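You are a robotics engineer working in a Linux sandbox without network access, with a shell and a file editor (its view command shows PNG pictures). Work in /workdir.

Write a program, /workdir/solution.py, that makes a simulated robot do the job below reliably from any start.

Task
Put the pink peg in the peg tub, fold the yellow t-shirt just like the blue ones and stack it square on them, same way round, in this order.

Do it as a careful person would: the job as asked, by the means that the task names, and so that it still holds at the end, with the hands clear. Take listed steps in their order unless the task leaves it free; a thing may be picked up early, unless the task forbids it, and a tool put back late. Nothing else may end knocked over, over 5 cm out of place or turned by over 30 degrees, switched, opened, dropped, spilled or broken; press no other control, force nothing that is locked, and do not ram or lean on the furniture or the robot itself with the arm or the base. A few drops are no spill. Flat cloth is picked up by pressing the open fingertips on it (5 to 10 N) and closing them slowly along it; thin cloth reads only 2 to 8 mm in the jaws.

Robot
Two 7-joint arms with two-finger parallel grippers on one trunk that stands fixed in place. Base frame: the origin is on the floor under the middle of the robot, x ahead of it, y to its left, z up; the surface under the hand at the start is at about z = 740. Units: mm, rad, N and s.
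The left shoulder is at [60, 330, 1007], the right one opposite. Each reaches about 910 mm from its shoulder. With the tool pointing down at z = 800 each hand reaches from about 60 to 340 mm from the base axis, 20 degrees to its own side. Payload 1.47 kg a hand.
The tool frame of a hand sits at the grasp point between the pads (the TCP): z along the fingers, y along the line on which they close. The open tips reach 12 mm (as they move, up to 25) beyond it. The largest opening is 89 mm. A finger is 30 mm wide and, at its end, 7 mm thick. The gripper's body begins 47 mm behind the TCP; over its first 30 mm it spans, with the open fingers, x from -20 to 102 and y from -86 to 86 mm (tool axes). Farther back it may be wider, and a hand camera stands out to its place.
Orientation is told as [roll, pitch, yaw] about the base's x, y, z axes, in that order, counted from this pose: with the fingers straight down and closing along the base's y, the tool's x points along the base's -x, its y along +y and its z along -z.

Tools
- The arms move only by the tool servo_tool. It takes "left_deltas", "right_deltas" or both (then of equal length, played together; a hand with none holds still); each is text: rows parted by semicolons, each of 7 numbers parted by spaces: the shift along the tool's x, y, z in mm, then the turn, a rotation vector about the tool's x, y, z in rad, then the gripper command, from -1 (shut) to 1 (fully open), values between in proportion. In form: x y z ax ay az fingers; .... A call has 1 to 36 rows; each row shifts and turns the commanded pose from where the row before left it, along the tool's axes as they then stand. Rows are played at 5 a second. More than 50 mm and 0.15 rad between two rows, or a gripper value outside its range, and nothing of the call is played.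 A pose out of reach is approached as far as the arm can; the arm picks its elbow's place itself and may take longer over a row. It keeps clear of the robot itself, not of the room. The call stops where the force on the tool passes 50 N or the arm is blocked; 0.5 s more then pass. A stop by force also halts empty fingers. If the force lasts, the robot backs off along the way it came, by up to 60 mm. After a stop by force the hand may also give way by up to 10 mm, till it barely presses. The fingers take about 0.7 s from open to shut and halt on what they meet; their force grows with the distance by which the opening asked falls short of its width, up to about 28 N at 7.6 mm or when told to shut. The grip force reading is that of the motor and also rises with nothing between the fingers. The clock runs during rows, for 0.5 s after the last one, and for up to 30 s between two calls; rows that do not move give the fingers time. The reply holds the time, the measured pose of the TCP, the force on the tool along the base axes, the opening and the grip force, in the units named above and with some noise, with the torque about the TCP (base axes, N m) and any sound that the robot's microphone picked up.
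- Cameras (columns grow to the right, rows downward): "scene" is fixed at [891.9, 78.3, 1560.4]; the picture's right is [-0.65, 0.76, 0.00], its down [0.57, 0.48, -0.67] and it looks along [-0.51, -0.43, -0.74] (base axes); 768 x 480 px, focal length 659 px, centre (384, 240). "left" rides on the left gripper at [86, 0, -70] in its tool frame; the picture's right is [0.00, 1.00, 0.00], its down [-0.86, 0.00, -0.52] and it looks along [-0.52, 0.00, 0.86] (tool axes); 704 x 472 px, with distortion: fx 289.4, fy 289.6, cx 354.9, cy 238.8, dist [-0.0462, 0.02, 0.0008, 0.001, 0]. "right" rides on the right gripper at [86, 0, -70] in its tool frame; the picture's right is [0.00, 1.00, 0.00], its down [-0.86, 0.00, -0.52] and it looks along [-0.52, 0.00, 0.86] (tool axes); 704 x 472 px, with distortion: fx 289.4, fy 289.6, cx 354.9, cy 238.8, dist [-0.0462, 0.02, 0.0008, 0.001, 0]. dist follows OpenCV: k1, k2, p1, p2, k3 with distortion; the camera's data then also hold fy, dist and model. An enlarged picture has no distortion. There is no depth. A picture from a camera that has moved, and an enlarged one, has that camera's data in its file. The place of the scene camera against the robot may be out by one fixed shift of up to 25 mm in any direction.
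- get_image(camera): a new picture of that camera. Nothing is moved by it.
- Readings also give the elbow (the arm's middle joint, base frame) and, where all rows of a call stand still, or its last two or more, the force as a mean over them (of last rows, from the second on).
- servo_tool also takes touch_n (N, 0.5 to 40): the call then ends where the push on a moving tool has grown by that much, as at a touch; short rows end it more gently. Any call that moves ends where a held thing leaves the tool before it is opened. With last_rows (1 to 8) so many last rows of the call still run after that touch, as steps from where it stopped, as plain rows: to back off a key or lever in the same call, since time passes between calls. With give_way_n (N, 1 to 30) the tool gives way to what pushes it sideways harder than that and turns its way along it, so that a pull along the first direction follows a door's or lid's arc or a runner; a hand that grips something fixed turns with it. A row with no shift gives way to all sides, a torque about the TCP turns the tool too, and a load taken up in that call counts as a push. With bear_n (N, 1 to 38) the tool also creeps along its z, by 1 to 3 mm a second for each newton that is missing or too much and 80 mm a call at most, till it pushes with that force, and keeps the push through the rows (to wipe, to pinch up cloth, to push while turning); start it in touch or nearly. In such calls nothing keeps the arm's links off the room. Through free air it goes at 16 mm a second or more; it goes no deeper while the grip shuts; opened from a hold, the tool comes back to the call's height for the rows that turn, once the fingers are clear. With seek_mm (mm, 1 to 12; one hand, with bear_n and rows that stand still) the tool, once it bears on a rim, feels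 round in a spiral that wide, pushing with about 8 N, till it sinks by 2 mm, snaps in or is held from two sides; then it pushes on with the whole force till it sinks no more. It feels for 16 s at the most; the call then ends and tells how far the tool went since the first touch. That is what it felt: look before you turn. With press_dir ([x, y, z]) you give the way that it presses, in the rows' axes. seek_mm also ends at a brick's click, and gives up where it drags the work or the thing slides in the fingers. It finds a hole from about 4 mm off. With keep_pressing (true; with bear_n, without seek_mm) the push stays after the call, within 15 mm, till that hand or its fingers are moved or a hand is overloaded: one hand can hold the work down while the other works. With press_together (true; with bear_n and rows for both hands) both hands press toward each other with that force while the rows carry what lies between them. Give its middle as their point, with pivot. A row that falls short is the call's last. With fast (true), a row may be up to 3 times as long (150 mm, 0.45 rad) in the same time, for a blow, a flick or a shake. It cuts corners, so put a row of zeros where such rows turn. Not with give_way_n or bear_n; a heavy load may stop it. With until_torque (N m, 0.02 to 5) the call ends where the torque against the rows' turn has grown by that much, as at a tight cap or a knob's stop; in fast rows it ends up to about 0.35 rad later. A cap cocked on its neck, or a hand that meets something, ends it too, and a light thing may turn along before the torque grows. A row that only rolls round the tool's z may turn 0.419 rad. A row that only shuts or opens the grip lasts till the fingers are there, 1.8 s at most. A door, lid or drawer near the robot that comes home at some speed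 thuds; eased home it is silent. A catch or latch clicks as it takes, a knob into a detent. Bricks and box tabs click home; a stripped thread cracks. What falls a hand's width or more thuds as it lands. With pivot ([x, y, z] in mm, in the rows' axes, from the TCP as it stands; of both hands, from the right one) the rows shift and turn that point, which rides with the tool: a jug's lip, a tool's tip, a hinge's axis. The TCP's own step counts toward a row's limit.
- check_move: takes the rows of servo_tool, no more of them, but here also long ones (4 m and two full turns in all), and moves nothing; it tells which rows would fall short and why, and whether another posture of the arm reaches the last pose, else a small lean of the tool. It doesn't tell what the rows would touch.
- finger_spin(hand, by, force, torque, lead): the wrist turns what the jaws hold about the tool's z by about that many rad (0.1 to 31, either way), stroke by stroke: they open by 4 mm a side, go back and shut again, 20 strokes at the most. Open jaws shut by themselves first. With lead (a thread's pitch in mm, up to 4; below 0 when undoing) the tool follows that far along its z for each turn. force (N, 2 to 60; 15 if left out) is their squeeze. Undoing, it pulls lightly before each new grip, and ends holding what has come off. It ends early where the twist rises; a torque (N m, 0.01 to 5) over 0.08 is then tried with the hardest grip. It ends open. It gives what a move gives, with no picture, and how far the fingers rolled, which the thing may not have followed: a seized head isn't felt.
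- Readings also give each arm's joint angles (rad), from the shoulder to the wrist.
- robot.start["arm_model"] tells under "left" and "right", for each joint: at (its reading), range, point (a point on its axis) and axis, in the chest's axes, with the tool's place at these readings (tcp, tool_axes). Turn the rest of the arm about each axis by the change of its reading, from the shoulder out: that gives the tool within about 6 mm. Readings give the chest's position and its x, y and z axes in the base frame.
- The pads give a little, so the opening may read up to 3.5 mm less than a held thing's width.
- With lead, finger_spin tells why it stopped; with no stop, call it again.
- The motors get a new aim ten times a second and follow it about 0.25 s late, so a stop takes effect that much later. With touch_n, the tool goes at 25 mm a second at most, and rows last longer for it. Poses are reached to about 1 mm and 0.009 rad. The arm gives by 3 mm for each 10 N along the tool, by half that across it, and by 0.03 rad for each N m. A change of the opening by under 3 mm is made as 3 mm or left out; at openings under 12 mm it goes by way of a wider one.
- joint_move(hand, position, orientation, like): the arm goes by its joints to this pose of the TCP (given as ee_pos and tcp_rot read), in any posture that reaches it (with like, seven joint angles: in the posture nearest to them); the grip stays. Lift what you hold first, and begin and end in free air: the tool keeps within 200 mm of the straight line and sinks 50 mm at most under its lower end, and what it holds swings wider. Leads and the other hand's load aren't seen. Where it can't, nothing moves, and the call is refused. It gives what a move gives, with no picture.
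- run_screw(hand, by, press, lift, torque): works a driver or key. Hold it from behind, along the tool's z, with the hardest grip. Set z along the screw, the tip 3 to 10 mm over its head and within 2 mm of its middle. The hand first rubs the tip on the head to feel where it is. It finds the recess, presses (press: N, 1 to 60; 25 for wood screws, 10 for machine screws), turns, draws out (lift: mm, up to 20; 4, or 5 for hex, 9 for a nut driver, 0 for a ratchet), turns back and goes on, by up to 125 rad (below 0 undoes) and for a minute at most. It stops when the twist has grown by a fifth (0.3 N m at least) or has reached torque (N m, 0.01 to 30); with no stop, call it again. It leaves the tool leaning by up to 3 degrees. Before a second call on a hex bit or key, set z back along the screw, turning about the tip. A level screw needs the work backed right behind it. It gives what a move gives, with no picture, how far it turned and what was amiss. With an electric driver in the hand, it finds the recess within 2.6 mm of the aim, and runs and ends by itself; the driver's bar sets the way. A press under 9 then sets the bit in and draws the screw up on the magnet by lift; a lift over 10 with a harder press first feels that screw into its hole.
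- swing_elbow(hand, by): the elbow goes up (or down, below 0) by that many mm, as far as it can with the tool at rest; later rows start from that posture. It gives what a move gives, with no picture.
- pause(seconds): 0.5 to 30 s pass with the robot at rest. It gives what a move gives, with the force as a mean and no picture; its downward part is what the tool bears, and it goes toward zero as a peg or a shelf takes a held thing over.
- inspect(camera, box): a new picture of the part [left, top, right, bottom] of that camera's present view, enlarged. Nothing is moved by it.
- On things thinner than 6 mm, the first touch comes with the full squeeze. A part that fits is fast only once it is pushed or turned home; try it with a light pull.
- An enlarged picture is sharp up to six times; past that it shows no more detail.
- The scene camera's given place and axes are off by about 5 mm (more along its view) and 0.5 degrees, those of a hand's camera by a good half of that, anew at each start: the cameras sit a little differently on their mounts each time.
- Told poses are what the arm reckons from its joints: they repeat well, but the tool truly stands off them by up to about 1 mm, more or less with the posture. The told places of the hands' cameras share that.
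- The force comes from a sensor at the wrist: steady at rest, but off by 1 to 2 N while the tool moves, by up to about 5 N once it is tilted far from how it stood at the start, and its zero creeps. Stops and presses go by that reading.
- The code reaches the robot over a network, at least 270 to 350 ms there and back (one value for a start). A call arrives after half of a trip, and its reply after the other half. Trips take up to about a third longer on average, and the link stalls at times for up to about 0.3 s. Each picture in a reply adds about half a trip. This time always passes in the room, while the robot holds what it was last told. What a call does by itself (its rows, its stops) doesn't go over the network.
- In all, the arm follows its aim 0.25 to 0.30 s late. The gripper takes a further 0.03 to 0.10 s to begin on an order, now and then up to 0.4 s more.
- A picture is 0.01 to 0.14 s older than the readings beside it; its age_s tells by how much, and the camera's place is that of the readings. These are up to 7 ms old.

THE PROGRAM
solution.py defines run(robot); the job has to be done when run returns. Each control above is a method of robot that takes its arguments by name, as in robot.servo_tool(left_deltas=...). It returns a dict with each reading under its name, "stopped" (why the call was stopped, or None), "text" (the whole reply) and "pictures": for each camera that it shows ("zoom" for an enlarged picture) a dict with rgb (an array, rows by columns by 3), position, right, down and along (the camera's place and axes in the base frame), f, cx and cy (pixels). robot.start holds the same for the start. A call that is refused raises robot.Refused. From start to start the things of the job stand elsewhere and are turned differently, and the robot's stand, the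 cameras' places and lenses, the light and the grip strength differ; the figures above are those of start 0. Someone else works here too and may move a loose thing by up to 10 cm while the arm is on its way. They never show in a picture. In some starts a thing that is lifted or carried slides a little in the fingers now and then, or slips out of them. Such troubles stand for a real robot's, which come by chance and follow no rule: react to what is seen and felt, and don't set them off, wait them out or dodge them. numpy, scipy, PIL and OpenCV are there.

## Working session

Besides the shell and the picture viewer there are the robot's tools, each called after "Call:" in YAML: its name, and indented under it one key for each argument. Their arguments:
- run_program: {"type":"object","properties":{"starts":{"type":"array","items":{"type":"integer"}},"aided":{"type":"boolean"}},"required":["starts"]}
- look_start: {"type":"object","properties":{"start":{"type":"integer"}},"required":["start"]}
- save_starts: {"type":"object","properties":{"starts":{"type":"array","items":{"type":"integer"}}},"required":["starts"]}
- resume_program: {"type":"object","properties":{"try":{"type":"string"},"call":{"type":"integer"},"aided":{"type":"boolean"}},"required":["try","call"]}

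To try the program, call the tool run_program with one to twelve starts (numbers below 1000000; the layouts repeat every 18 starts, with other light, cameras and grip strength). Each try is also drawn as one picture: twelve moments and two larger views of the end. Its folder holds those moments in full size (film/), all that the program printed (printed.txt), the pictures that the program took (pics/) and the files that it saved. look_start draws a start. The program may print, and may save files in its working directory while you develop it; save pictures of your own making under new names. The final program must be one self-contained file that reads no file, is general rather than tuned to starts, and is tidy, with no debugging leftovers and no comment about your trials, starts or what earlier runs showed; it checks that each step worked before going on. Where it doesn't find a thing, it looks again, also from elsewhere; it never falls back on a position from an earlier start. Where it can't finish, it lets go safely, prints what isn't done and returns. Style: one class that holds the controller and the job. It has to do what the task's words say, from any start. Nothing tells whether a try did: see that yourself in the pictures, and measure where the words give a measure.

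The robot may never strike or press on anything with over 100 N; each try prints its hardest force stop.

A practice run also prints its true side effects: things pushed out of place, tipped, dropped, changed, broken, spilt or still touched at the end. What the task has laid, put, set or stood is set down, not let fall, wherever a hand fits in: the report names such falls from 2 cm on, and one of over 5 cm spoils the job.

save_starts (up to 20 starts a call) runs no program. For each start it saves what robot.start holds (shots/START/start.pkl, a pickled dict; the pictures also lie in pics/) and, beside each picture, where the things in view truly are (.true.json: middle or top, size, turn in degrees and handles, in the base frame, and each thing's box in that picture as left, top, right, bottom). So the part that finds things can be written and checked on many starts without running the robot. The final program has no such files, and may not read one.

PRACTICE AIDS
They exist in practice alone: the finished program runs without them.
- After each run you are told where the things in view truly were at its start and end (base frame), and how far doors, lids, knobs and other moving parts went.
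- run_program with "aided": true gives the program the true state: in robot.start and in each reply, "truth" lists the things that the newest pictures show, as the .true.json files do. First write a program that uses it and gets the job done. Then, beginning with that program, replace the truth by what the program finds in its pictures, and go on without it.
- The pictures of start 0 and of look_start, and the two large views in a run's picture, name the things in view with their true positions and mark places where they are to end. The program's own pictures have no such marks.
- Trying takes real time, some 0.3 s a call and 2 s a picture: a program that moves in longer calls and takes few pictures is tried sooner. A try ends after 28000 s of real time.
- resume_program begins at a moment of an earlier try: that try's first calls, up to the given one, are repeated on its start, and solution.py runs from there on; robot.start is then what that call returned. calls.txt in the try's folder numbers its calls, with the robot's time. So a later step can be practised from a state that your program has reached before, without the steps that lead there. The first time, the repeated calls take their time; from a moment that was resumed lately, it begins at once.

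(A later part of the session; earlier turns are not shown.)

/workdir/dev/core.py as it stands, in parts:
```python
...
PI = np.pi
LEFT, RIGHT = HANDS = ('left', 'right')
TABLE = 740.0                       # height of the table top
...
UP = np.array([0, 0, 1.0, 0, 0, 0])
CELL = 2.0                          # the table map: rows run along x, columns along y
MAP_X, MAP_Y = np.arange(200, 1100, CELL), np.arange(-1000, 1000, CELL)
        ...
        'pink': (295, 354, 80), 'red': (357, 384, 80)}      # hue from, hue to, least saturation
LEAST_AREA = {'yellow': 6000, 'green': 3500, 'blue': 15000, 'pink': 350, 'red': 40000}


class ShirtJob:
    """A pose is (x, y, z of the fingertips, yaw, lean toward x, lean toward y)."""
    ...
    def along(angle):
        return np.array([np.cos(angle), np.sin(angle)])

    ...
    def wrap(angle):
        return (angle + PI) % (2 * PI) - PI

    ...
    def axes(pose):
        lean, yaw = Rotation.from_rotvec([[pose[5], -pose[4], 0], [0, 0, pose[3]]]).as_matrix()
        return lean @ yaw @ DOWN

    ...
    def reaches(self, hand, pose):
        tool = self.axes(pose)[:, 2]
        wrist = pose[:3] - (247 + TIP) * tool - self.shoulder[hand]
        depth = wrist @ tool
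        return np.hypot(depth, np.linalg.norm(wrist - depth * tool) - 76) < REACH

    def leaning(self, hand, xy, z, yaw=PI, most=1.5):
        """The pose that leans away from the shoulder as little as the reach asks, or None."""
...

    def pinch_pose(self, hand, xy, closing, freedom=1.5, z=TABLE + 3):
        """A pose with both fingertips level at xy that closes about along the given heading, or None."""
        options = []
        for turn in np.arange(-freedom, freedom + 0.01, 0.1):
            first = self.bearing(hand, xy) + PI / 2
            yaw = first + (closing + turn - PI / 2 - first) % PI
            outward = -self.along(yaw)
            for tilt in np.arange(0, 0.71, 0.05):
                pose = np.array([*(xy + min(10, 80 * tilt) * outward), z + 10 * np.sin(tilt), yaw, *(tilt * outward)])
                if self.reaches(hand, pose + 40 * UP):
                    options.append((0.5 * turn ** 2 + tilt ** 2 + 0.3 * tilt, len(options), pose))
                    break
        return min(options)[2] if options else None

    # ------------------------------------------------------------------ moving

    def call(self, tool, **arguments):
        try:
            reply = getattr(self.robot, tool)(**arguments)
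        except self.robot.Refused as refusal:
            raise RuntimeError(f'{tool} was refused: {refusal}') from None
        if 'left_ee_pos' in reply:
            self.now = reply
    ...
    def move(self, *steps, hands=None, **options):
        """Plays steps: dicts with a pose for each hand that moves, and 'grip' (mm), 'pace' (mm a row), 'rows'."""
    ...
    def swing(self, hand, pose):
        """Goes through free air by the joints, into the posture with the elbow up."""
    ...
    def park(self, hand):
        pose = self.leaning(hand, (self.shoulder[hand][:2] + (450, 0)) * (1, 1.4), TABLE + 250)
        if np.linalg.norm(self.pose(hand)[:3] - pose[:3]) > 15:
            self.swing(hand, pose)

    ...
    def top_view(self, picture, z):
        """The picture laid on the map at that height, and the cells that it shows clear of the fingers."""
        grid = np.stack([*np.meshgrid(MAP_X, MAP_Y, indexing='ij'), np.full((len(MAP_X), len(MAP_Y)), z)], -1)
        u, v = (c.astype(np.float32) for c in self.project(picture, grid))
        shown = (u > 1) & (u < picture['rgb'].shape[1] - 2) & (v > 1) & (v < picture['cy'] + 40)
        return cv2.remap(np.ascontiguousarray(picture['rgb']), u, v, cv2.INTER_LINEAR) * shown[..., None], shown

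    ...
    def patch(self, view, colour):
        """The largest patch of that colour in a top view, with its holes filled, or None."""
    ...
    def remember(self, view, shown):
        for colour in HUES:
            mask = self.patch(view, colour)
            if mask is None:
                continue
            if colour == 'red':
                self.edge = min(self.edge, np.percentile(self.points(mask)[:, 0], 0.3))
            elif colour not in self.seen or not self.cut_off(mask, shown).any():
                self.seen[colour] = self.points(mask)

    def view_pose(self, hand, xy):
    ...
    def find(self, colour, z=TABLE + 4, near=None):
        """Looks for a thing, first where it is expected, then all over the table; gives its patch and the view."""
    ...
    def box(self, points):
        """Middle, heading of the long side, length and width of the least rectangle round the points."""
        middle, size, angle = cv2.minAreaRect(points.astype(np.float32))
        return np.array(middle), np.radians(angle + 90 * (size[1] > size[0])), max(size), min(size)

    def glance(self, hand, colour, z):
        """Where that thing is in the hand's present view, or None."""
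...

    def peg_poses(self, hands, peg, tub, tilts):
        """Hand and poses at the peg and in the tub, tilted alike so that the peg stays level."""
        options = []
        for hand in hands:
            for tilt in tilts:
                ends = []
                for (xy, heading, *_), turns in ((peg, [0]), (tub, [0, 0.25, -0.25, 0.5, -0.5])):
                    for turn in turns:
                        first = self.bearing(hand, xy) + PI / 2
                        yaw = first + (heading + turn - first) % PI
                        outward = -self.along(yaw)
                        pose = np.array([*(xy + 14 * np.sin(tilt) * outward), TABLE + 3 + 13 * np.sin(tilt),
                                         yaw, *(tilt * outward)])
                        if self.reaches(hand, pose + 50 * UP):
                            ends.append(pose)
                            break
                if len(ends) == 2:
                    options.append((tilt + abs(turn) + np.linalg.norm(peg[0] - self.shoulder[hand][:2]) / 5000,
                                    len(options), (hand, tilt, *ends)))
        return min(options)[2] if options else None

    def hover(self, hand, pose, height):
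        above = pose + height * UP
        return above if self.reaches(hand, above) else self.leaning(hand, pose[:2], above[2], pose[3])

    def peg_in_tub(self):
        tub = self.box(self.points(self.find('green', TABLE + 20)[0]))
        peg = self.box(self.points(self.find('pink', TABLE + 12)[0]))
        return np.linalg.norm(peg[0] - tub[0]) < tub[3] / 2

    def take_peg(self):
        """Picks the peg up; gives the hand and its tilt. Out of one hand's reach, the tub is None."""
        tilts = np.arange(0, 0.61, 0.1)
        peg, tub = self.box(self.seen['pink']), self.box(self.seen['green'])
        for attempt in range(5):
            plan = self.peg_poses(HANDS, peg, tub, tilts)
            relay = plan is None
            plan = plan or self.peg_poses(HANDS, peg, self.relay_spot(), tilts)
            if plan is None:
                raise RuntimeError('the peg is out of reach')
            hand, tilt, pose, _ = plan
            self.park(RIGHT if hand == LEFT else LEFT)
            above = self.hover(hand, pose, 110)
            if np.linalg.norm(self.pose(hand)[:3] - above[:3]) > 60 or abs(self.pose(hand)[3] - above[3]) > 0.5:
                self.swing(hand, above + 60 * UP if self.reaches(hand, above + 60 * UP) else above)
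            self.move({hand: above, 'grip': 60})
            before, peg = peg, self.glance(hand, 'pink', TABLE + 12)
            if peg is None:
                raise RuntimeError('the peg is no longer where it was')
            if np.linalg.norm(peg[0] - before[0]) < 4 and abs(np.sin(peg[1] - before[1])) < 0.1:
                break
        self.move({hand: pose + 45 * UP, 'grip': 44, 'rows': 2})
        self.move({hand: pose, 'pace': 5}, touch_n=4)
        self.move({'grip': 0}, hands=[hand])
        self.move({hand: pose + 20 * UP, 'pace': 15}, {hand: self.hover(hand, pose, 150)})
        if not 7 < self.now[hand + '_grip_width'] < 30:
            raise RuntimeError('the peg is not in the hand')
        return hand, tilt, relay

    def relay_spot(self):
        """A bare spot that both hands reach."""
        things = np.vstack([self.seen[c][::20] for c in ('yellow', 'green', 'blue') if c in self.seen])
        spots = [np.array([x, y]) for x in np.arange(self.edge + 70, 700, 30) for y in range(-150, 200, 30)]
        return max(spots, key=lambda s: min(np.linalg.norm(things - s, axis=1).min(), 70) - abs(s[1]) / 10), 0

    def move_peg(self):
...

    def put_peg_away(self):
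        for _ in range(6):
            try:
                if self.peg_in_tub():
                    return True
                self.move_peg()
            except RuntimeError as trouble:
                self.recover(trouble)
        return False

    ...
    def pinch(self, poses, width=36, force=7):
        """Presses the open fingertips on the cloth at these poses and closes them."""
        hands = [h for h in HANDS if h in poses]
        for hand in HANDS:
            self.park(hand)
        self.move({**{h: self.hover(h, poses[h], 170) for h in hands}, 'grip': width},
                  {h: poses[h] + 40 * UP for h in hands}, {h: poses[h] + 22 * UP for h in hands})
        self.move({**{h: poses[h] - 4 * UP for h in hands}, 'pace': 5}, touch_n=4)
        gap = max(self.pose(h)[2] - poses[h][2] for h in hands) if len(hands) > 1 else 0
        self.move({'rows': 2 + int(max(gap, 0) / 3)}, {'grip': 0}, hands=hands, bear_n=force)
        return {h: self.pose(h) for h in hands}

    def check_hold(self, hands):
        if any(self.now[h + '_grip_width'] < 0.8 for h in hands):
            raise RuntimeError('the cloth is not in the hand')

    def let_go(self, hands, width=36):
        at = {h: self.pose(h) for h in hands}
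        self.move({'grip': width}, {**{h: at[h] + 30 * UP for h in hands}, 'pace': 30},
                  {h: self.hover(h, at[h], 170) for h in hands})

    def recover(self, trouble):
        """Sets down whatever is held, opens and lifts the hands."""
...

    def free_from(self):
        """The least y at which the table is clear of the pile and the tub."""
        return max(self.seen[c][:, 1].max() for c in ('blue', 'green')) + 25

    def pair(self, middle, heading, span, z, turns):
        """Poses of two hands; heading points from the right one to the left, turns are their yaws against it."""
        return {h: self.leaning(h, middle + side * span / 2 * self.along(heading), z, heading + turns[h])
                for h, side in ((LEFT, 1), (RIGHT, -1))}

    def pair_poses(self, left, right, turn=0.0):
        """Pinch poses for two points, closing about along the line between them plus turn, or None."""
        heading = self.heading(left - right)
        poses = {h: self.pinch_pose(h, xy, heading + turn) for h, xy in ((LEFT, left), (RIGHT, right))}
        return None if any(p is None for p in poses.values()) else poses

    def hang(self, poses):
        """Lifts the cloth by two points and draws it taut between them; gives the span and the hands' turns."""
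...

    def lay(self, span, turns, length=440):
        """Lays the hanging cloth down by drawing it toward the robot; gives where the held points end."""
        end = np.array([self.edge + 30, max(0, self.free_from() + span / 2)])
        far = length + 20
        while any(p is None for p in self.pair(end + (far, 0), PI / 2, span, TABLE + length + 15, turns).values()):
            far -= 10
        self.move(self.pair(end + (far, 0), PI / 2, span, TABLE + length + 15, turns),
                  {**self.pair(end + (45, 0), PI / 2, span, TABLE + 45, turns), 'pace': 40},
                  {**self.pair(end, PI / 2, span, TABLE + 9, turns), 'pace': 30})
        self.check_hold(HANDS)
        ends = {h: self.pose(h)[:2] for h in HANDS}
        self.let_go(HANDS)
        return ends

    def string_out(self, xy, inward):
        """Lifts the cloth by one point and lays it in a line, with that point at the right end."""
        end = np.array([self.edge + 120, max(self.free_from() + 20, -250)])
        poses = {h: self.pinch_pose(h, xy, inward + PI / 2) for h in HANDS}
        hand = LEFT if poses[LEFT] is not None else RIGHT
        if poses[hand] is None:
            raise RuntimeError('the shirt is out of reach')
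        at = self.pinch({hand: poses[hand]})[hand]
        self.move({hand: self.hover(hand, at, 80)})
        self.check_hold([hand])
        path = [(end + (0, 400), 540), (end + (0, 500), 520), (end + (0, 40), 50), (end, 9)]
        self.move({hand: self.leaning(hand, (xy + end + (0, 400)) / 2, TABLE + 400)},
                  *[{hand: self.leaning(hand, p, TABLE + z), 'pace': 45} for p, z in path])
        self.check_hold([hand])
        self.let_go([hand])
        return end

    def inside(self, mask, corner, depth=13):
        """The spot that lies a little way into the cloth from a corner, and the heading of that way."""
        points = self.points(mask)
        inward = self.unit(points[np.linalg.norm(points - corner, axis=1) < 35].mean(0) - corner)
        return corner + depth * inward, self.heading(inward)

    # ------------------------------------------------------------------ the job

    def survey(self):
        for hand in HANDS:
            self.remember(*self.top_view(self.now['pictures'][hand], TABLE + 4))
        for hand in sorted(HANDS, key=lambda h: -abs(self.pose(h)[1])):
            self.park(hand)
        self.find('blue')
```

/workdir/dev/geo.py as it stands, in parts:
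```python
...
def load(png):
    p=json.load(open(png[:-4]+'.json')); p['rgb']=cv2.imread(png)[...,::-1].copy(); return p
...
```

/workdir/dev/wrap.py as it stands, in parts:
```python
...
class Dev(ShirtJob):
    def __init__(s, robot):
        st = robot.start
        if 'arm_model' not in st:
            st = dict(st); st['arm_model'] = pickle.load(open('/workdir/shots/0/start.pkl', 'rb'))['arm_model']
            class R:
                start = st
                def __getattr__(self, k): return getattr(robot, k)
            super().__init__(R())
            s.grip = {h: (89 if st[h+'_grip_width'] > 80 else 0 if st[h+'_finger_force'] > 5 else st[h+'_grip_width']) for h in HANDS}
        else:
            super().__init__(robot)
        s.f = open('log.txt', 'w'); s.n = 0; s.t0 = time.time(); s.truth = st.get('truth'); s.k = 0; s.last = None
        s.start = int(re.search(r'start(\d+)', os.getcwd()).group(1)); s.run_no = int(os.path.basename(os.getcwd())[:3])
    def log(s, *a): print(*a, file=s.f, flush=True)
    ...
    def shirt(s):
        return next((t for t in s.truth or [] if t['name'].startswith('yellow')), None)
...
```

View /tmp/m.png

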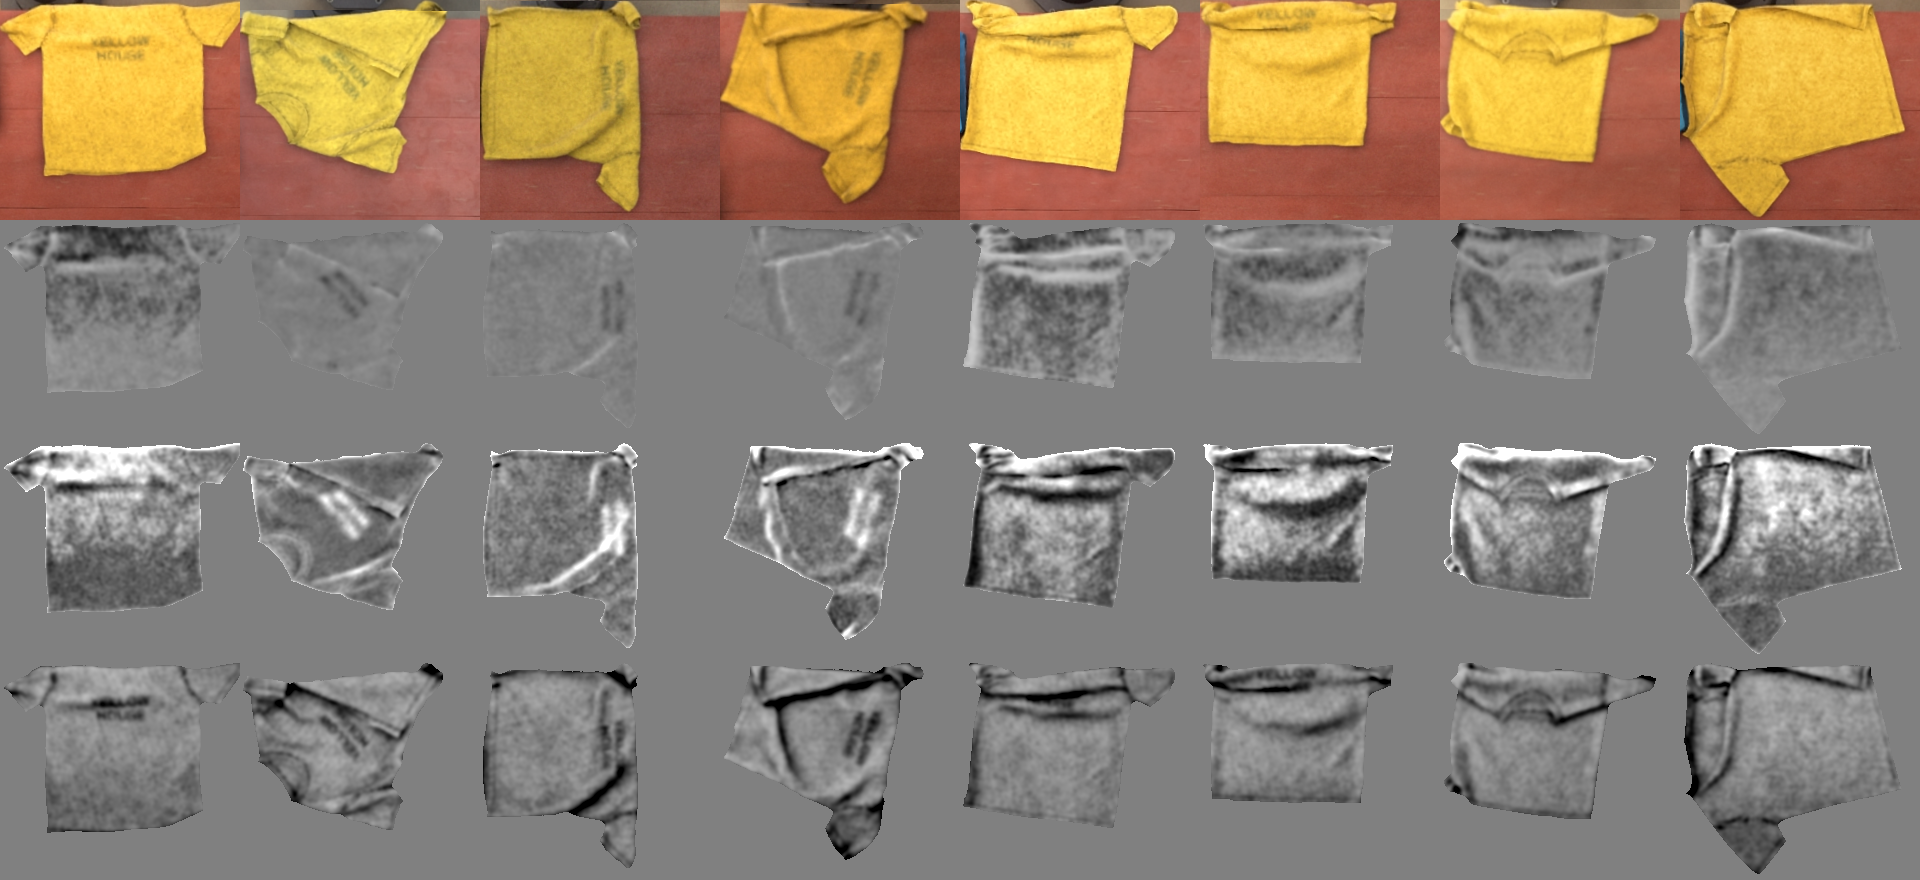

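```bash
cd /workdir && python3 - <<'E'
import re
s=open('dev/core.py').read()
def sub(start,end,new):
    global s
    i=s.index(start); k=s.index(end,i) if end else len(s); s=s[:i]+new+s[k:]
s=s.replace("""'red': 40000}
""","""'red': 40000}
BODY, LENGTH = 312.0, 442.0         # width and length of the spread shirt's body
""")
sub("    def pinch_pose(","    # ------------------------------------------------------------------ moving",'''    def hover(self, hand, pose, height):
        above = pose + height * UP
        return above if self.reaches(hand, above) else self.leaning(hand, pose[:2], above[2], pose[3])

    def backed(self, pose, distance):
        return pose - np.array([*(distance * self.axes(pose)[:, 2]), 0, 0, 0])

    def pinch_pose(self, hand, xy, closing, freedom=1.5, z=TABLE + 3, least_tilt=0.0):
        """A pose with the fingertips at xy that closes about along the given heading, or None."""
        options = []
        bearing = self.bearing(hand, xy)
        for turn in np.arange(-freedom, freedom + 0.01, 0.1):
            yaw = bearing + PI / 2 + (closing + turn - bearing - PI) % PI
            outward, across = -self.along(yaw), self.along(yaw + PI / 2)
            for roll in (0, 0.15 * np.sign(across @ self.along(bearing))):
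                for tilt in np.arange(max(least_tilt, 0), 0.71, 0.05):
                    pose = np.array([*(xy + min(10, 80 * tilt) * outward), z + 10 * np.sin(tilt), yaw,
                                     *(tilt * outward + roll * across)])
                    if self.reaches(hand, pose + 30 * UP):
                        options.append((0.5 * turn ** 2 + tilt ** 2 + 0.3 * tilt + abs(roll), len(options), pose))
                        break
        return min(options)[2] if options else None

''')
sub("            if colour == 'red':","            elif colour not in","""            if colour == 'red':
                near = np.percentile(self.points(mask)[:, 0], 0.3)
                beyond = shown[MAP_X < near - 12][-1:, mask.any(0)]
                self.edge = near if beyond.any() else min(self.edge, near)
""")
sub("    def peg_poses(","    def put_peg_away",'''    def peg_in_tub(self):
        tub = self.box(self.points(self.find('green', TABLE + 20)[0]))
        peg = self.box(self.points(self.find('pink', TABLE + 12)[0]))
        return np.linalg.norm(peg[0] - tub[0]) < tub[3] / 2

    def peg_pose(self, hand, box, freedom, least_tilt=0.0):
        return self.pinch_pose(hand, box[0], box[1] + PI / 2, freedom, TABLE + 3, least_tilt)

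    @staticmethod
    def tilt(pose):
        return np.linalg.norm(pose[4:])

    def plan_peg(self, peg):
        """The hand and the pose to take the peg with, tilted much as it will have to be at the tub."""
        options = []
        for hand in HANDS:
            goal = self.peg_pose(hand, self.box(self.seen['green']), 0.5)
            pose = self.peg_pose(hand, peg, 0.6, 0 if goal is None else self.tilt(goal) - 0.2)
            if pose is not None:
                distance = np.linalg.norm(peg[0] - self.shoulder[hand][:2])
                options.append((self.tilt(pose) + (goal is None) + distance / 5000, hand, pose))
        if not options:
            raise RuntimeError('the peg is out of reach')
        return min(options)[1:]

    def take_peg(self):
        peg = self.box(self.seen['pink'])
        for _ in range(5):
            hand, pose = self.plan_peg(peg)
            self.park(RIGHT if hand == LEFT else LEFT)
            if np.linalg.norm((self.pose(hand) - self.backed(pose, 110)) * (1, 1, 1, 100, 0, 0)) > 60:
                self.swing(hand, self.backed(pose, 190))
            self.move({hand: self.backed(pose, 110), 'grip': 60})
            before, peg = peg, self.glance(hand, 'pink', TABLE + 12)
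            if peg is None:
                raise RuntimeError('the peg is no longer where it was')
            if np.linalg.norm(peg[0] - before[0]) < 4 and abs(np.sin(peg[1] - before[1])) < 0.1:
                break
        self.move({hand: pose + 30 * UP, 'grip': 42 + 30 * abs(np.sin(pose[3] - peg[1])), 'rows': 3})
        self.move({hand: pose, 'pace': 5}, touch_n=4)
        self.move({'grip': 0}, hands=[hand])
        self.move({hand: pose + 25 * UP, 'pace': 15}, {hand: self.backed(pose + 25 * UP, 140)})
        if not 7 < self.now[hand + '_grip_width'] < 30:
            raise RuntimeError('the peg is not in the hand')
        return hand, self.tilt(pose)

    def bare_spot(self):
        """A bare place on the table that both hands reach."""
        things = np.vstack([self.seen[c][::20] for c in ('yellow', 'green', 'blue') if c in self.seen])
        spots = [np.array([x, y]) for x in np.arange(self.edge + 70, 660, 30) for y in range(-180, 210, 30)]
        return max(spots, key=lambda s: min(np.linalg.norm(things - s, axis=1).min(), 60) - abs(s[1]) / 10), 0

    def move_peg(self):
        """Carries the peg to the tub or, where that hand can't get there, to a place for the other hand."""
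        hand, tilt = self.take_peg()
        tub = self.box(self.seen['green'])
        for _ in range(4):
            pose = None if tub is None else self.peg_pose(hand, tub, 0.5, tilt - 0.2)
            if pose is None:
                pose = self.peg_pose(hand, self.bare_spot(), 1.5, tilt - 0.2)
                self.move({hand: self.backed(pose, 170), 'pace': 35})
                break
            self.move({hand: self.backed(pose, 170), 'pace': 35})
            before, tub = tub, self.glance(hand, 'green', TABLE + 25)
            if tub is not None and np.linalg.norm(tub[0] - before[0]) < 8:
                break
        self.move({hand: self.hover(hand, pose, 55), 'pace': 30})
        self.move({hand: pose, 'pace': 4}, touch_n=3)
        self.move({'grip': 36, 'rows': 2}, {hand: self.hover(hand, pose, 55), 'pace': 25},
                  {hand: self.backed(pose + 30 * UP, 140)})

''')
s=s.replace("""        self.move({**{h: self.hover(h, poses[h], 170) for h in hands}, 'grip': width},
                  {h: poses[h] + 40 * UP for h in hands}, {h: poses[h] + 22 * UP for h in hands})
""","""        self.move({**{h: self.backed(poses[h] + 30 * UP, 140) for h in hands}, 'grip': width},
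                  {**{h: poses[h] + 25 * UP for h in hands}, 'pace': 40})
""")
s=s.replace("""                  {h: self.hover(h, at[h], 170) for h in hands})""","""                  {h: self.backed(at[h] + 40 * UP, 130) for h in hands})""")
sub("    def free_from(","    def pair(",'''    def free_from(self, sleeve=0):
        """The least y for a hand beside the pile and the tub; a sleeve may stand out far from the table's edge."""
        things = np.vstack([self.seen['blue'], self.seen['green']])
        return (things[:, 1] + np.where(things[:, 0] > self.edge + 280, sleeve, 0)).max() + 40

''')
sub("    def lay(","    def string_out(",'''    def lay(self, span, turns, margin, sleeve=0):
        """Lays the hanging cloth down by drawing it toward the robot; gives where the held points end."""
        end = np.array([self.edge + margin, max(0, self.free_from(sleeve) + span / 2)])
        starts = (self.pair(end + (far, 0), PI / 2, span, TABLE + LENGTH + 10, turns) for far in range(460, 0, -10))
        self.move(next(s for s in starts if all(p is not None for p in s.values())),
                  {**self.pair(end + (45, 0), PI / 2, span, TABLE + 45, turns), 'pace': 40},
                  {**self.pair(end, PI / 2, span, TABLE + 9, turns), 'pace': 30})
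        return self.end_lay()

    def lay_sideways(self, span, turns):
        """Lays the held hem down along x, the right hand nearer, so that the hands can change corners."""
        end = np.array([self.edge + 25 + span / 2, max(40, self.free_from() + 10)])
        turns = {h: np.clip(turns[h], PI / 2, PI + 0.5) for h in HANDS}
        starts = (self.pair(end + (0, far), 0, span, TABLE + LENGTH, turns) for far in range(300, 0, -10))
        self.move(self.pair(end + (0, 100), PI / 4, span, TABLE + LENGTH + 10, turns),
                  next(s for s in starts if all(p is not None for p in s.values())),
                  {**self.pair(end + (0, 45), 0, span, TABLE + 45, turns), 'pace': 40},
                  {**self.pair(end, 0, span, TABLE + 9, turns), 'pace': 30})
        return self.end_lay()

    def end_lay(self):
        self.check_hold(HANDS)
        ends = [self.pose(h)[:2] for h in HANDS]
        self.let_go(HANDS)
        return ends

''')
s=s.replace("max(self.free_from() + 20, -250)","max(self.free_from() + 10, -250)")
sub("    # ------------------------------------------------------------------ the job",None,'''    # ------------------------------------------------------------------ spreading

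    def local(self, points, frame):
        """Points as (to the left, up the shirt) in a frame of (origin, heading of the shirt's axis)."""
        return (points - frame[0]) @ np.stack([self.along(frame[1] + PI / 2), self.along(frame[1])], 1)

    def world(self, frame, u, v):
        return frame[0] + u * self.along(frame[1] + PI / 2) + v * self.along(frame[1])

    def find_hem(self, mask):
        """The frame at the middle of the hem, if one end of the patch is as wide and square as the body."""
        points, cells = self.points(mask), BODY * 130 / CELL ** 2
        options = []
        for heading in np.radians(np.arange(-180, 180, 1.5)):
            u, v = self.local(points, (0, heading)).T
            start = np.partition(v, 250)[250] - 3
            end = v < start + 130
            middle = np.median(u[end])
            fitting = (end & (v > start) & (abs(u - middle) < BODY / 2)).sum()
            if v.max() - start > 230:
                options.append(((cells + end.sum() - 2 * fitting) / cells, heading, middle, start))
        misfit, heading, middle, start = min(options, default=(1, 0, 0, 0))
        return (self.world((0, heading), middle, start), heading) if misfit < 0.075 else None

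    def sides(self, mask, frame, depths):
        """The right and the left border of the patch at these depths up the shirt."""
        u, v = self.local(self.points(mask), frame).T
        bands = [u[abs(v - depth) < 3] for depth in depths]
        return np.array([(b.min() - 1, b.max() + 1) if len(b) else (0, 0) for b in bands]).T

    def aligned(self, frame, depths, offsets):
        """The frame, moved and turned so that its axis follows these offsets."""
        slope, shift = np.polyfit(depths, offsets, 1)
        return self.world(frame, shift, 0), frame[1] + np.arctan(slope)

    def lies_flat(self, mask, hem):
        """The frame along the body's middle if the shirt lies open from hem to collar, else None."""
        depths = np.arange(30, 221, 10)
        right, left = self.sides(mask, hem, depths)
        frame = self.aligned(hem, depths, (left + right) / 2)
        u, v = self.local(self.points(mask), frame).T
        length = v[abs(u) < 70].max()
        shoulders = self.sides(mask, frame, length - np.array([150, 110, 70]))
        flat = (np.median(left - right) > BODY - 14 and length > LENGTH - 40 and v.max() < length + 12
                and shoulders[0].max() < -110 and shoulders[1].min() > 110)
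        return frame if flat else None

    def shows_print(self, view, frame):
        """Whether the chest of a flat shirt is darker than the cloth below it."""
        shade = cv2.GaussianBlur(view[..., 1].astype(np.float32), (0, 0), 1.5)
        u, v = np.meshgrid(np.arange(-40, 41, 2), np.arange(140, 321, 2))
        cells = (self.world(frame, u[..., None], v[..., None]) - (MAP_X[0], MAP_Y[0])) / CELL
        rows = shade[cells[..., 0].round().astype(int), cells[..., 1].round().astype(int)].mean(1)
        level = np.percentile(rows, 70)
        return (rows < 0.92 * level).sum() >= 8

    def hem_corners(self, mask, hem):
        outline = self.outline(mask)
        u, v = self.local(outline, hem).T
        return [self.inside(mask, outline[np.argmax(np.where(v < 100, side * u - v, -1e3))], 14)[0] for side in (1, -1)]

    def far_pair(self, mask, last):
        """Pinch poses for the two corners that lie farthest apart, other than the pair held last, or None."""
        hull = cv2.convexHull(self.outline(mask).astype(np.float32))
        corners = cv2.approxPolyDP(hull, 12, True)[:, 0].astype(float)
        pairs = [(a, b) for a in corners for b in corners if np.linalg.norm(a - b) > 240 and a[1] > b[1] - 60]
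        for a, b in sorted(pairs, key=lambda p: (p[0][1] < p[1][1]) * 5 - np.linalg.norm(p[0] - p[1]))[:6]:
            if last and all(min(np.linalg.norm(p - q) for q in last) < 90 for p in (a, b)):
                continue
            poses = self.pair_poses(self.inside(mask, a)[0], self.inside(mask, b)[0])
            if poses:
                return poses
        return None

    def hem_poses(self, corners, last, change):
        """Pinch poses for the hem's corners; with change, each hand gets the corner that the other one held."""
        if change and np.linalg.norm(corners[0] - last[0]) < np.linalg.norm(corners[1] - last[0]):
            corners = corners[::-1]
        for left, right in (corners, corners[::-1]):
            poses = self.pair_poses(left, right) if left[1] > right[1] - 110 else None
            if poses:
                return poses
        return None

    def spread(self):
        """Lays the shirt out flat, front down, with its hem toward the robot; gives its patch and frame."""
        last, change, misses = None, False, 0
        for _ in range(14):
            try:
                mask, view = self.find('yellow')
                hem = self.find_hem(mask)
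                frame = hem and self.lies_flat(mask, hem)
                front_up = bool(frame) and self.shows_print(view, frame)
                if frame and not front_up and abs(frame[1]) < 0.3:
                    return mask, frame
                poses = hem and self.hem_poses(self.hem_corners(mask, hem), last, change)
                change = bool(poses) and front_up and abs(frame[1]) < 1
                if change:
                    last = self.lay_sideways(*self.hang(poses))
                    self.expect_shirt(170)
                elif poses:
                    last = self.lay(*self.hang(poses), margin=30, sleeve=45)
                    self.expect_shirt(240)
                else:
                    misses += 1
                    heaped = mask.sum() * CELL ** 2 < 40000
                    poses = None if heaped and misses % 4 != 2 or misses % 4 == 0 else self.far_pair(mask, last)
                    if poses:
                        last = self.lay(*self.hang(poses), margin=15)
                    else:
                        outline = self.outline(mask)
                        far = np.argmax(np.linalg.norm(outline - self.points(mask).mean(0), axis=1))
                        last = self.string_out(*self.inside(mask, outline[far]))
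                    self.expect_shirt(200)
            except RuntimeError as trouble:
                last, change = None, False
                self.recover(trouble)
        return None

    def expect_shirt(self, depth):
        self.seen['yellow'] = np.array([[self.edge + depth, max(0, self.free_from() + 180)]])

    # ------------------------------------------------------------------ folding

    def fold_over(self, poses, goals, rise, width=36):
        """Pinches the cloth, carries it over in an arc to the goals and lets go at that height above the pinch."""
        if any(p is None for p in poses.values()):
            raise RuntimeError('the cloth is out of reach')
        at = self.pinch(poses, width)
        steps = []
        for t in np.linspace(0, 1, 9)[1:]:
            step = {'pace': 40}
            for h, shift in goals.items():
                height = 0.42 * np.linalg.norm(shift) * np.sin(PI * t) + rise * t
                pose = at[h] + np.array([*(shift * (t / 2 + (1 - np.cos(PI * t)) / 4)), height, 0, 0, 0])
                step[h] = pose if self.reaches(h, pose) else self.leaning(h, pose[:2], pose[2], pose[3])
            steps.append(step)
        self.move(*steps)
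        self.check_hold(poses)
        self.let_go(list(poses), 30)

    def fold_side(self, mask, frame, side, line):
        """Folds the side that lies beyond u = line in, by its hem corner and its sleeve."""
        u, v = self.local(self.outline(mask), frame).T
        sleeve = np.argmax(np.where((v > 270) & (v < 380), side * u - 0.2 * abs(v - 330), -1e3))
        tip = self.local(self.inside(mask, self.outline(mask)[sleeve], 10)[0], frame)
        border = self.sides(mask, frame, [22])[(side + 1) // 2][0]
        spots = {RIGHT: (border - side * 8, 20), LEFT: tip}
        across = frame[1] + PI / 2
        self.fold_over({h: self.pinch_pose(h, self.world(frame, *p), across) for h, p in spots.items()},
                       {h: (2 * (line - p[0]) + side * 8) * self.along(across) for h, p in spots.items()}, 8)

    def fold_half(self, mask, frame, length, two):
        u, v = self.local(self.points(mask), frame).T
        hem, collar = np.percentile(v[abs(u) < 60], 0.3), v[abs(u) < 70].max()
        shift = (2 * (collar - length - hem - 10) - 25) * self.along(frame[1])
        if two:
            poses = {h: np.array([*self.world(frame, side * 66, hem + 10), TABLE + 5, frame[1] + PI + side * (PI / 2 - 0.3), 0, 0])
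                     for h, side in ((LEFT, 1), (RIGHT, -1))}
        else:
            poses = {LEFT: self.pinch_pose(LEFT, self.world(frame, 0, hem + 10), frame[1], 0)}
        self.fold_over(poses, dict.fromkeys(poses, shift), 16)

    def fold(self, mask, frame, size, two):
        length, width = size
        self.fold_side(mask, frame, -1, -width / 2)
        mask, _ = self.find('yellow')
        depths = np.arange(30, 361, 10)
        frame = self.aligned(frame, depths, self.sides(mask, frame, depths)[0] + width / 2)
        self.fold_side(mask, frame, 1, width / 2)
        mask, _ = self.find('yellow')
        frame = self.aligned(frame, depths, self.sides(mask, frame, depths).mean(0))
        self.fold_half(mask, frame, length, two)
        return frame

    # ------------------------------------------------------------------ stacking

    def find_pile(self):
        """The frame at the middle of the pile's fold edge, heading to its collar, and its length and width."""
        mask, _ = self.find('blue', TABLE + 40)
        middle, heading, length, width = self.box(self.points(mask))
        v = self.local(self.points(mask), (middle, heading))[:, 1]
        if (v > length / 2 - 25).sum() > (v < 25 - length / 2).sum():
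            heading += PI
        return (middle - length / 2 * self.along(heading), self.wrap(heading)), (length, width)

    def stack(self, frame):
        pile, (length, _) = self.find_pile()
        mask, _ = self.find('yellow', TABLE + 15)
        v = self.local(self.points(mask), frame)[:, 1]
        fold = np.percentile(v, 0.5)
        depths = fold + np.arange(20, 141, 10)
        frame = self.aligned(frame, depths, self.sides(mask, frame, depths).mean(0))
        spot = self.world(frame, 0, fold + 12)
        options = []
        for hand in HANDS:
            for yaw in (frame[1] + PI / 2, frame[1] + 3 * PI / 2):
                last = pile[1] + 2 * PI - (yaw - frame[1])
                pose = self.leaning(hand, spot, TABLE + 3, yaw, 0.1)
                path = [self.leaning(hand, self.world(pile, 0, d), TABLE + z, last, 0.3)
                        for d, z in ((length + 15, 300), (length + 15, 260), (75, 90), (38, 56))]
                if pose is not None and all(p is not None for p in path):
                    strain = max(abs(yaw - self.bearing(hand, spot) - PI), abs(last - self.bearing(hand, pile[0]) - PI))
                    options.append((strain + 5 * self.tilt(pose), len(options), hand, pose, path))
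        if not options:
            raise RuntimeError('no hand reaches both the folded shirt and the pile')
        hand, pose, path = min(options)[2:]
        at = self.pinch({hand: pose}, 60)[hand]
        self.move(*[{hand: self.leaning(hand, at[:2] + d * self.along(frame[1]), TABLE + z, at[3]), 'pace': 30}
                    for d, z in ((40, 130), (90, 300))])
        self.check_hold([hand])
        self.move({hand: path[0], 'pace': 30}, {'rows': 3}, *[{hand: p, 'pace': 18} for p in path[1:]])
        self.check_hold([hand])
        self.let_go([hand], 40)

    # ------------------------------------------------------------------ the job

    def survey(self):
        for hand in HANDS:
            self.remember(*self.top_view(self.now['pictures'][hand], TABLE + 4))
        for hand in sorted(HANDS, key=lambda h: -abs(self.pose(h)[1])):
            self.park(hand)
''')
s=s.replace("""        self.check_hold([hand])
        self.let_go([hand])
        return end
""","""        self.check_hold([hand])
        self.let_go([hand])
""")
open('dev/core.py','w').write(s)
E
cat > dev/exp.py <<'E'
def run(robot):
    s = Dev(robot)
    s.survey()
    pile, size = s.find_pile(); s.log('PILE', pile, size)
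    s.log('PEG', s.put_peg_away())
    flat = s.spread(); s.log('FLAT', s.n, flat and flat[1])
    if flat:
        try:
            frame = s.fold(*flat, size, s.start % 2)
            s.stack(frame)
            s.find('yellow', TABLE + 60, near=s.world(pile, 0, 115))
        except RuntimeError as e:
            s.recover(e)
E
cat dev/core.py dev/wrap.py dev/exp.py > solution.py; cat > /tmp/t.py <<'E'
import sys,pickle,time,numpy as np,cv2,glob,json
sys.path.insert(0,'/workdir')
import solution as S
class R: start=pickle.load(open(f'/workdir/shots/0/start.pkl','rb'))
j=S.ShirtJob(R)
for f in sorted(glob.glob('runs/012_*/v*.pkl'))[::3]:
    d=pickle.load(open(f,'rb')); view=cv2.imdecode(d['view'],1); mask=j.patch(view,'yellow'); t=time.time()
    hem=j.find_hem(mask); fl=hem and j.lies_flat(mask,hem)
    hp=hem and j.hem_poses(j.hem_corners(mask,hem),None,False); fp=j.far_pair(mask,None)
    print(f[14:],mask.sum()*4,hem and round(hem[1],2),fl,hem and j.shows_print(view,hem),hp and [p.round(1).tolist() for p in hp.values()],fp and [p[:2].round().tolist() for p in fp.values()],'%.1f'%(time.time()-t))
for n in (6,11,15,16):
    T={}
    for f in glob.glob(f'/workdir/shots/{n}/pics/*.true.json'):
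        for x in json.load(open(f))['things']: T.setdefault(x['name'],x)
    j.seen['green']=np.array(T['tee peg tub']['top'][:2])+np.array([[-45,-60],[45,60],[45,-60],[-45,60]])
    print(n,j.plan_peg((np.array(T['pink peg']['centre'][:2]),np.radians(T['pink peg']['yaw']))))
E
python3 /tmp/t.py
```

```text
0/v06.pkl 30620 None None None None [[498.0, -23.0], [547.0, -231.0]] 0.0
0/v09.pkl 125152 None None None None [[335.0, 165.0], [615.0, -179.0]] 0.1
1/v06.pkl 30912 None None None None None 0.0
1/v09.pkl 97056 2.96 None True [[606.7, 107.8, 743.0, 2.9, 0.0, -0.0], [546.6, -166.1, 743.0, 2.9, 0.0, -0.0]] [[336.0, 240.0], [547.0, -167.0]] 0.1
10/v06.pkl 30200 None None None None None 0.0
10/v09.pkl 119516 None None None None [[477.0, 267.0], [348.0, -172.0]] 0.1
11/v14.pkl 30504 None None None None None 0.0
11/v17.pkl 97144 3.09 None True [[593.5, 334.8, 743.0, 3.1, 0.0, -0.0], [575.8, 43.3, 743.0, 3.1, 0.0, -0.0]] [[344.0, 409.0], [580.0, 46.0]] 0.1
13/v06.pkl 30700 None None None None [[375.0, 183.0], [561.0, 76.0]] 0.0
13/v09.pkl 99936 3.09 None True [[591.3, 119.0, 743.0, 3.1, 0.0, -0.0], [569.7, -174.8, 743.0, 3.1, 0.0, -0.0]] [[327.0, 219.0], [573.0, -173.0]] 0.1
15/v14.pkl 30724 None None None None None 0.0
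15/v17.pkl 108472 None None None None [[524.0, 562.0], [406.0, 137.0]] 0.1
16/v06.pkl 29968 None None None None None 0.0
16/v09.pkl 133636 None None None None [[566.0, 482.0], [340.0, 72.0]] 0.1
2/v06.pkl 29700 None None None None None 0.0
2/v09.pkl 98360 None None None None [[389.0, 235.0], [381.0, -205.0]] 0.0
3/v06.pkl 29700 None None None None None 0.0
3/v09.pkl 86112 3.04 None True [[583.4, 246.9, 743.0, 3.0, 0.0, -0.0], [549.6, -22.6, 743.0, 3.0, 0.0, -0.0]] [[339.0, 330.0], [539.0, -35.0]] 0.1
6/v14.pkl 30656 None None None None None 0.0
6/v17.pkl 105508 -3.12 None True [[667.6, 411.6, 743.0, 3.2, 0.0, 0.0], [694.7, 125.2, 746.0, 3.4, 0.3, 0.1]] [[668.0, 412.0], [377.0, 46.0]] 0.1
7/v06.pkl 30268 None None None None None 0.0
7/v09.pkl 86472 None None None None [[669.0, 79.0], [379.0, -170.0]] 0.0
8/v06.pkl 29792 None None None None None 0.0
8/v09.pkl 134812 1.49 (array([ 561.01939822, -182.27491381]), np.float64(1.4414467812254477)) False [[430.5, -160.8, 743.0, 1.5, -0.0, 0.0], [708.0, -176.2, 743.0, 4.7, 0.0, 0.0]] [[833.0, 82.0], [430.0, -161.0]] 0.1
6 ('left', array([ 7.44383711e+02,  9.20120595e+01,  7.45955202e+02,  2.02458193e+00,
        1.31511344e-01, -2.69638214e-01]))
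11 ('left', array([ 7.57205049e+02,  1.33092689e+02,  7.45955202e+02,  2.74016693e+00,
        2.76151456e-01, -1.17219339e-01]))
15 ('left', array([ 7.55032940e+02,  1.31000054e+02,  7.45105446e+02,  1.57409035e+00,
        6.98767419e-04, -2.12130883e-01]))
16 ('left', array([672.        , 144.        , 743.        ,   4.10152374,
         0.        ,   0.        ]))
```

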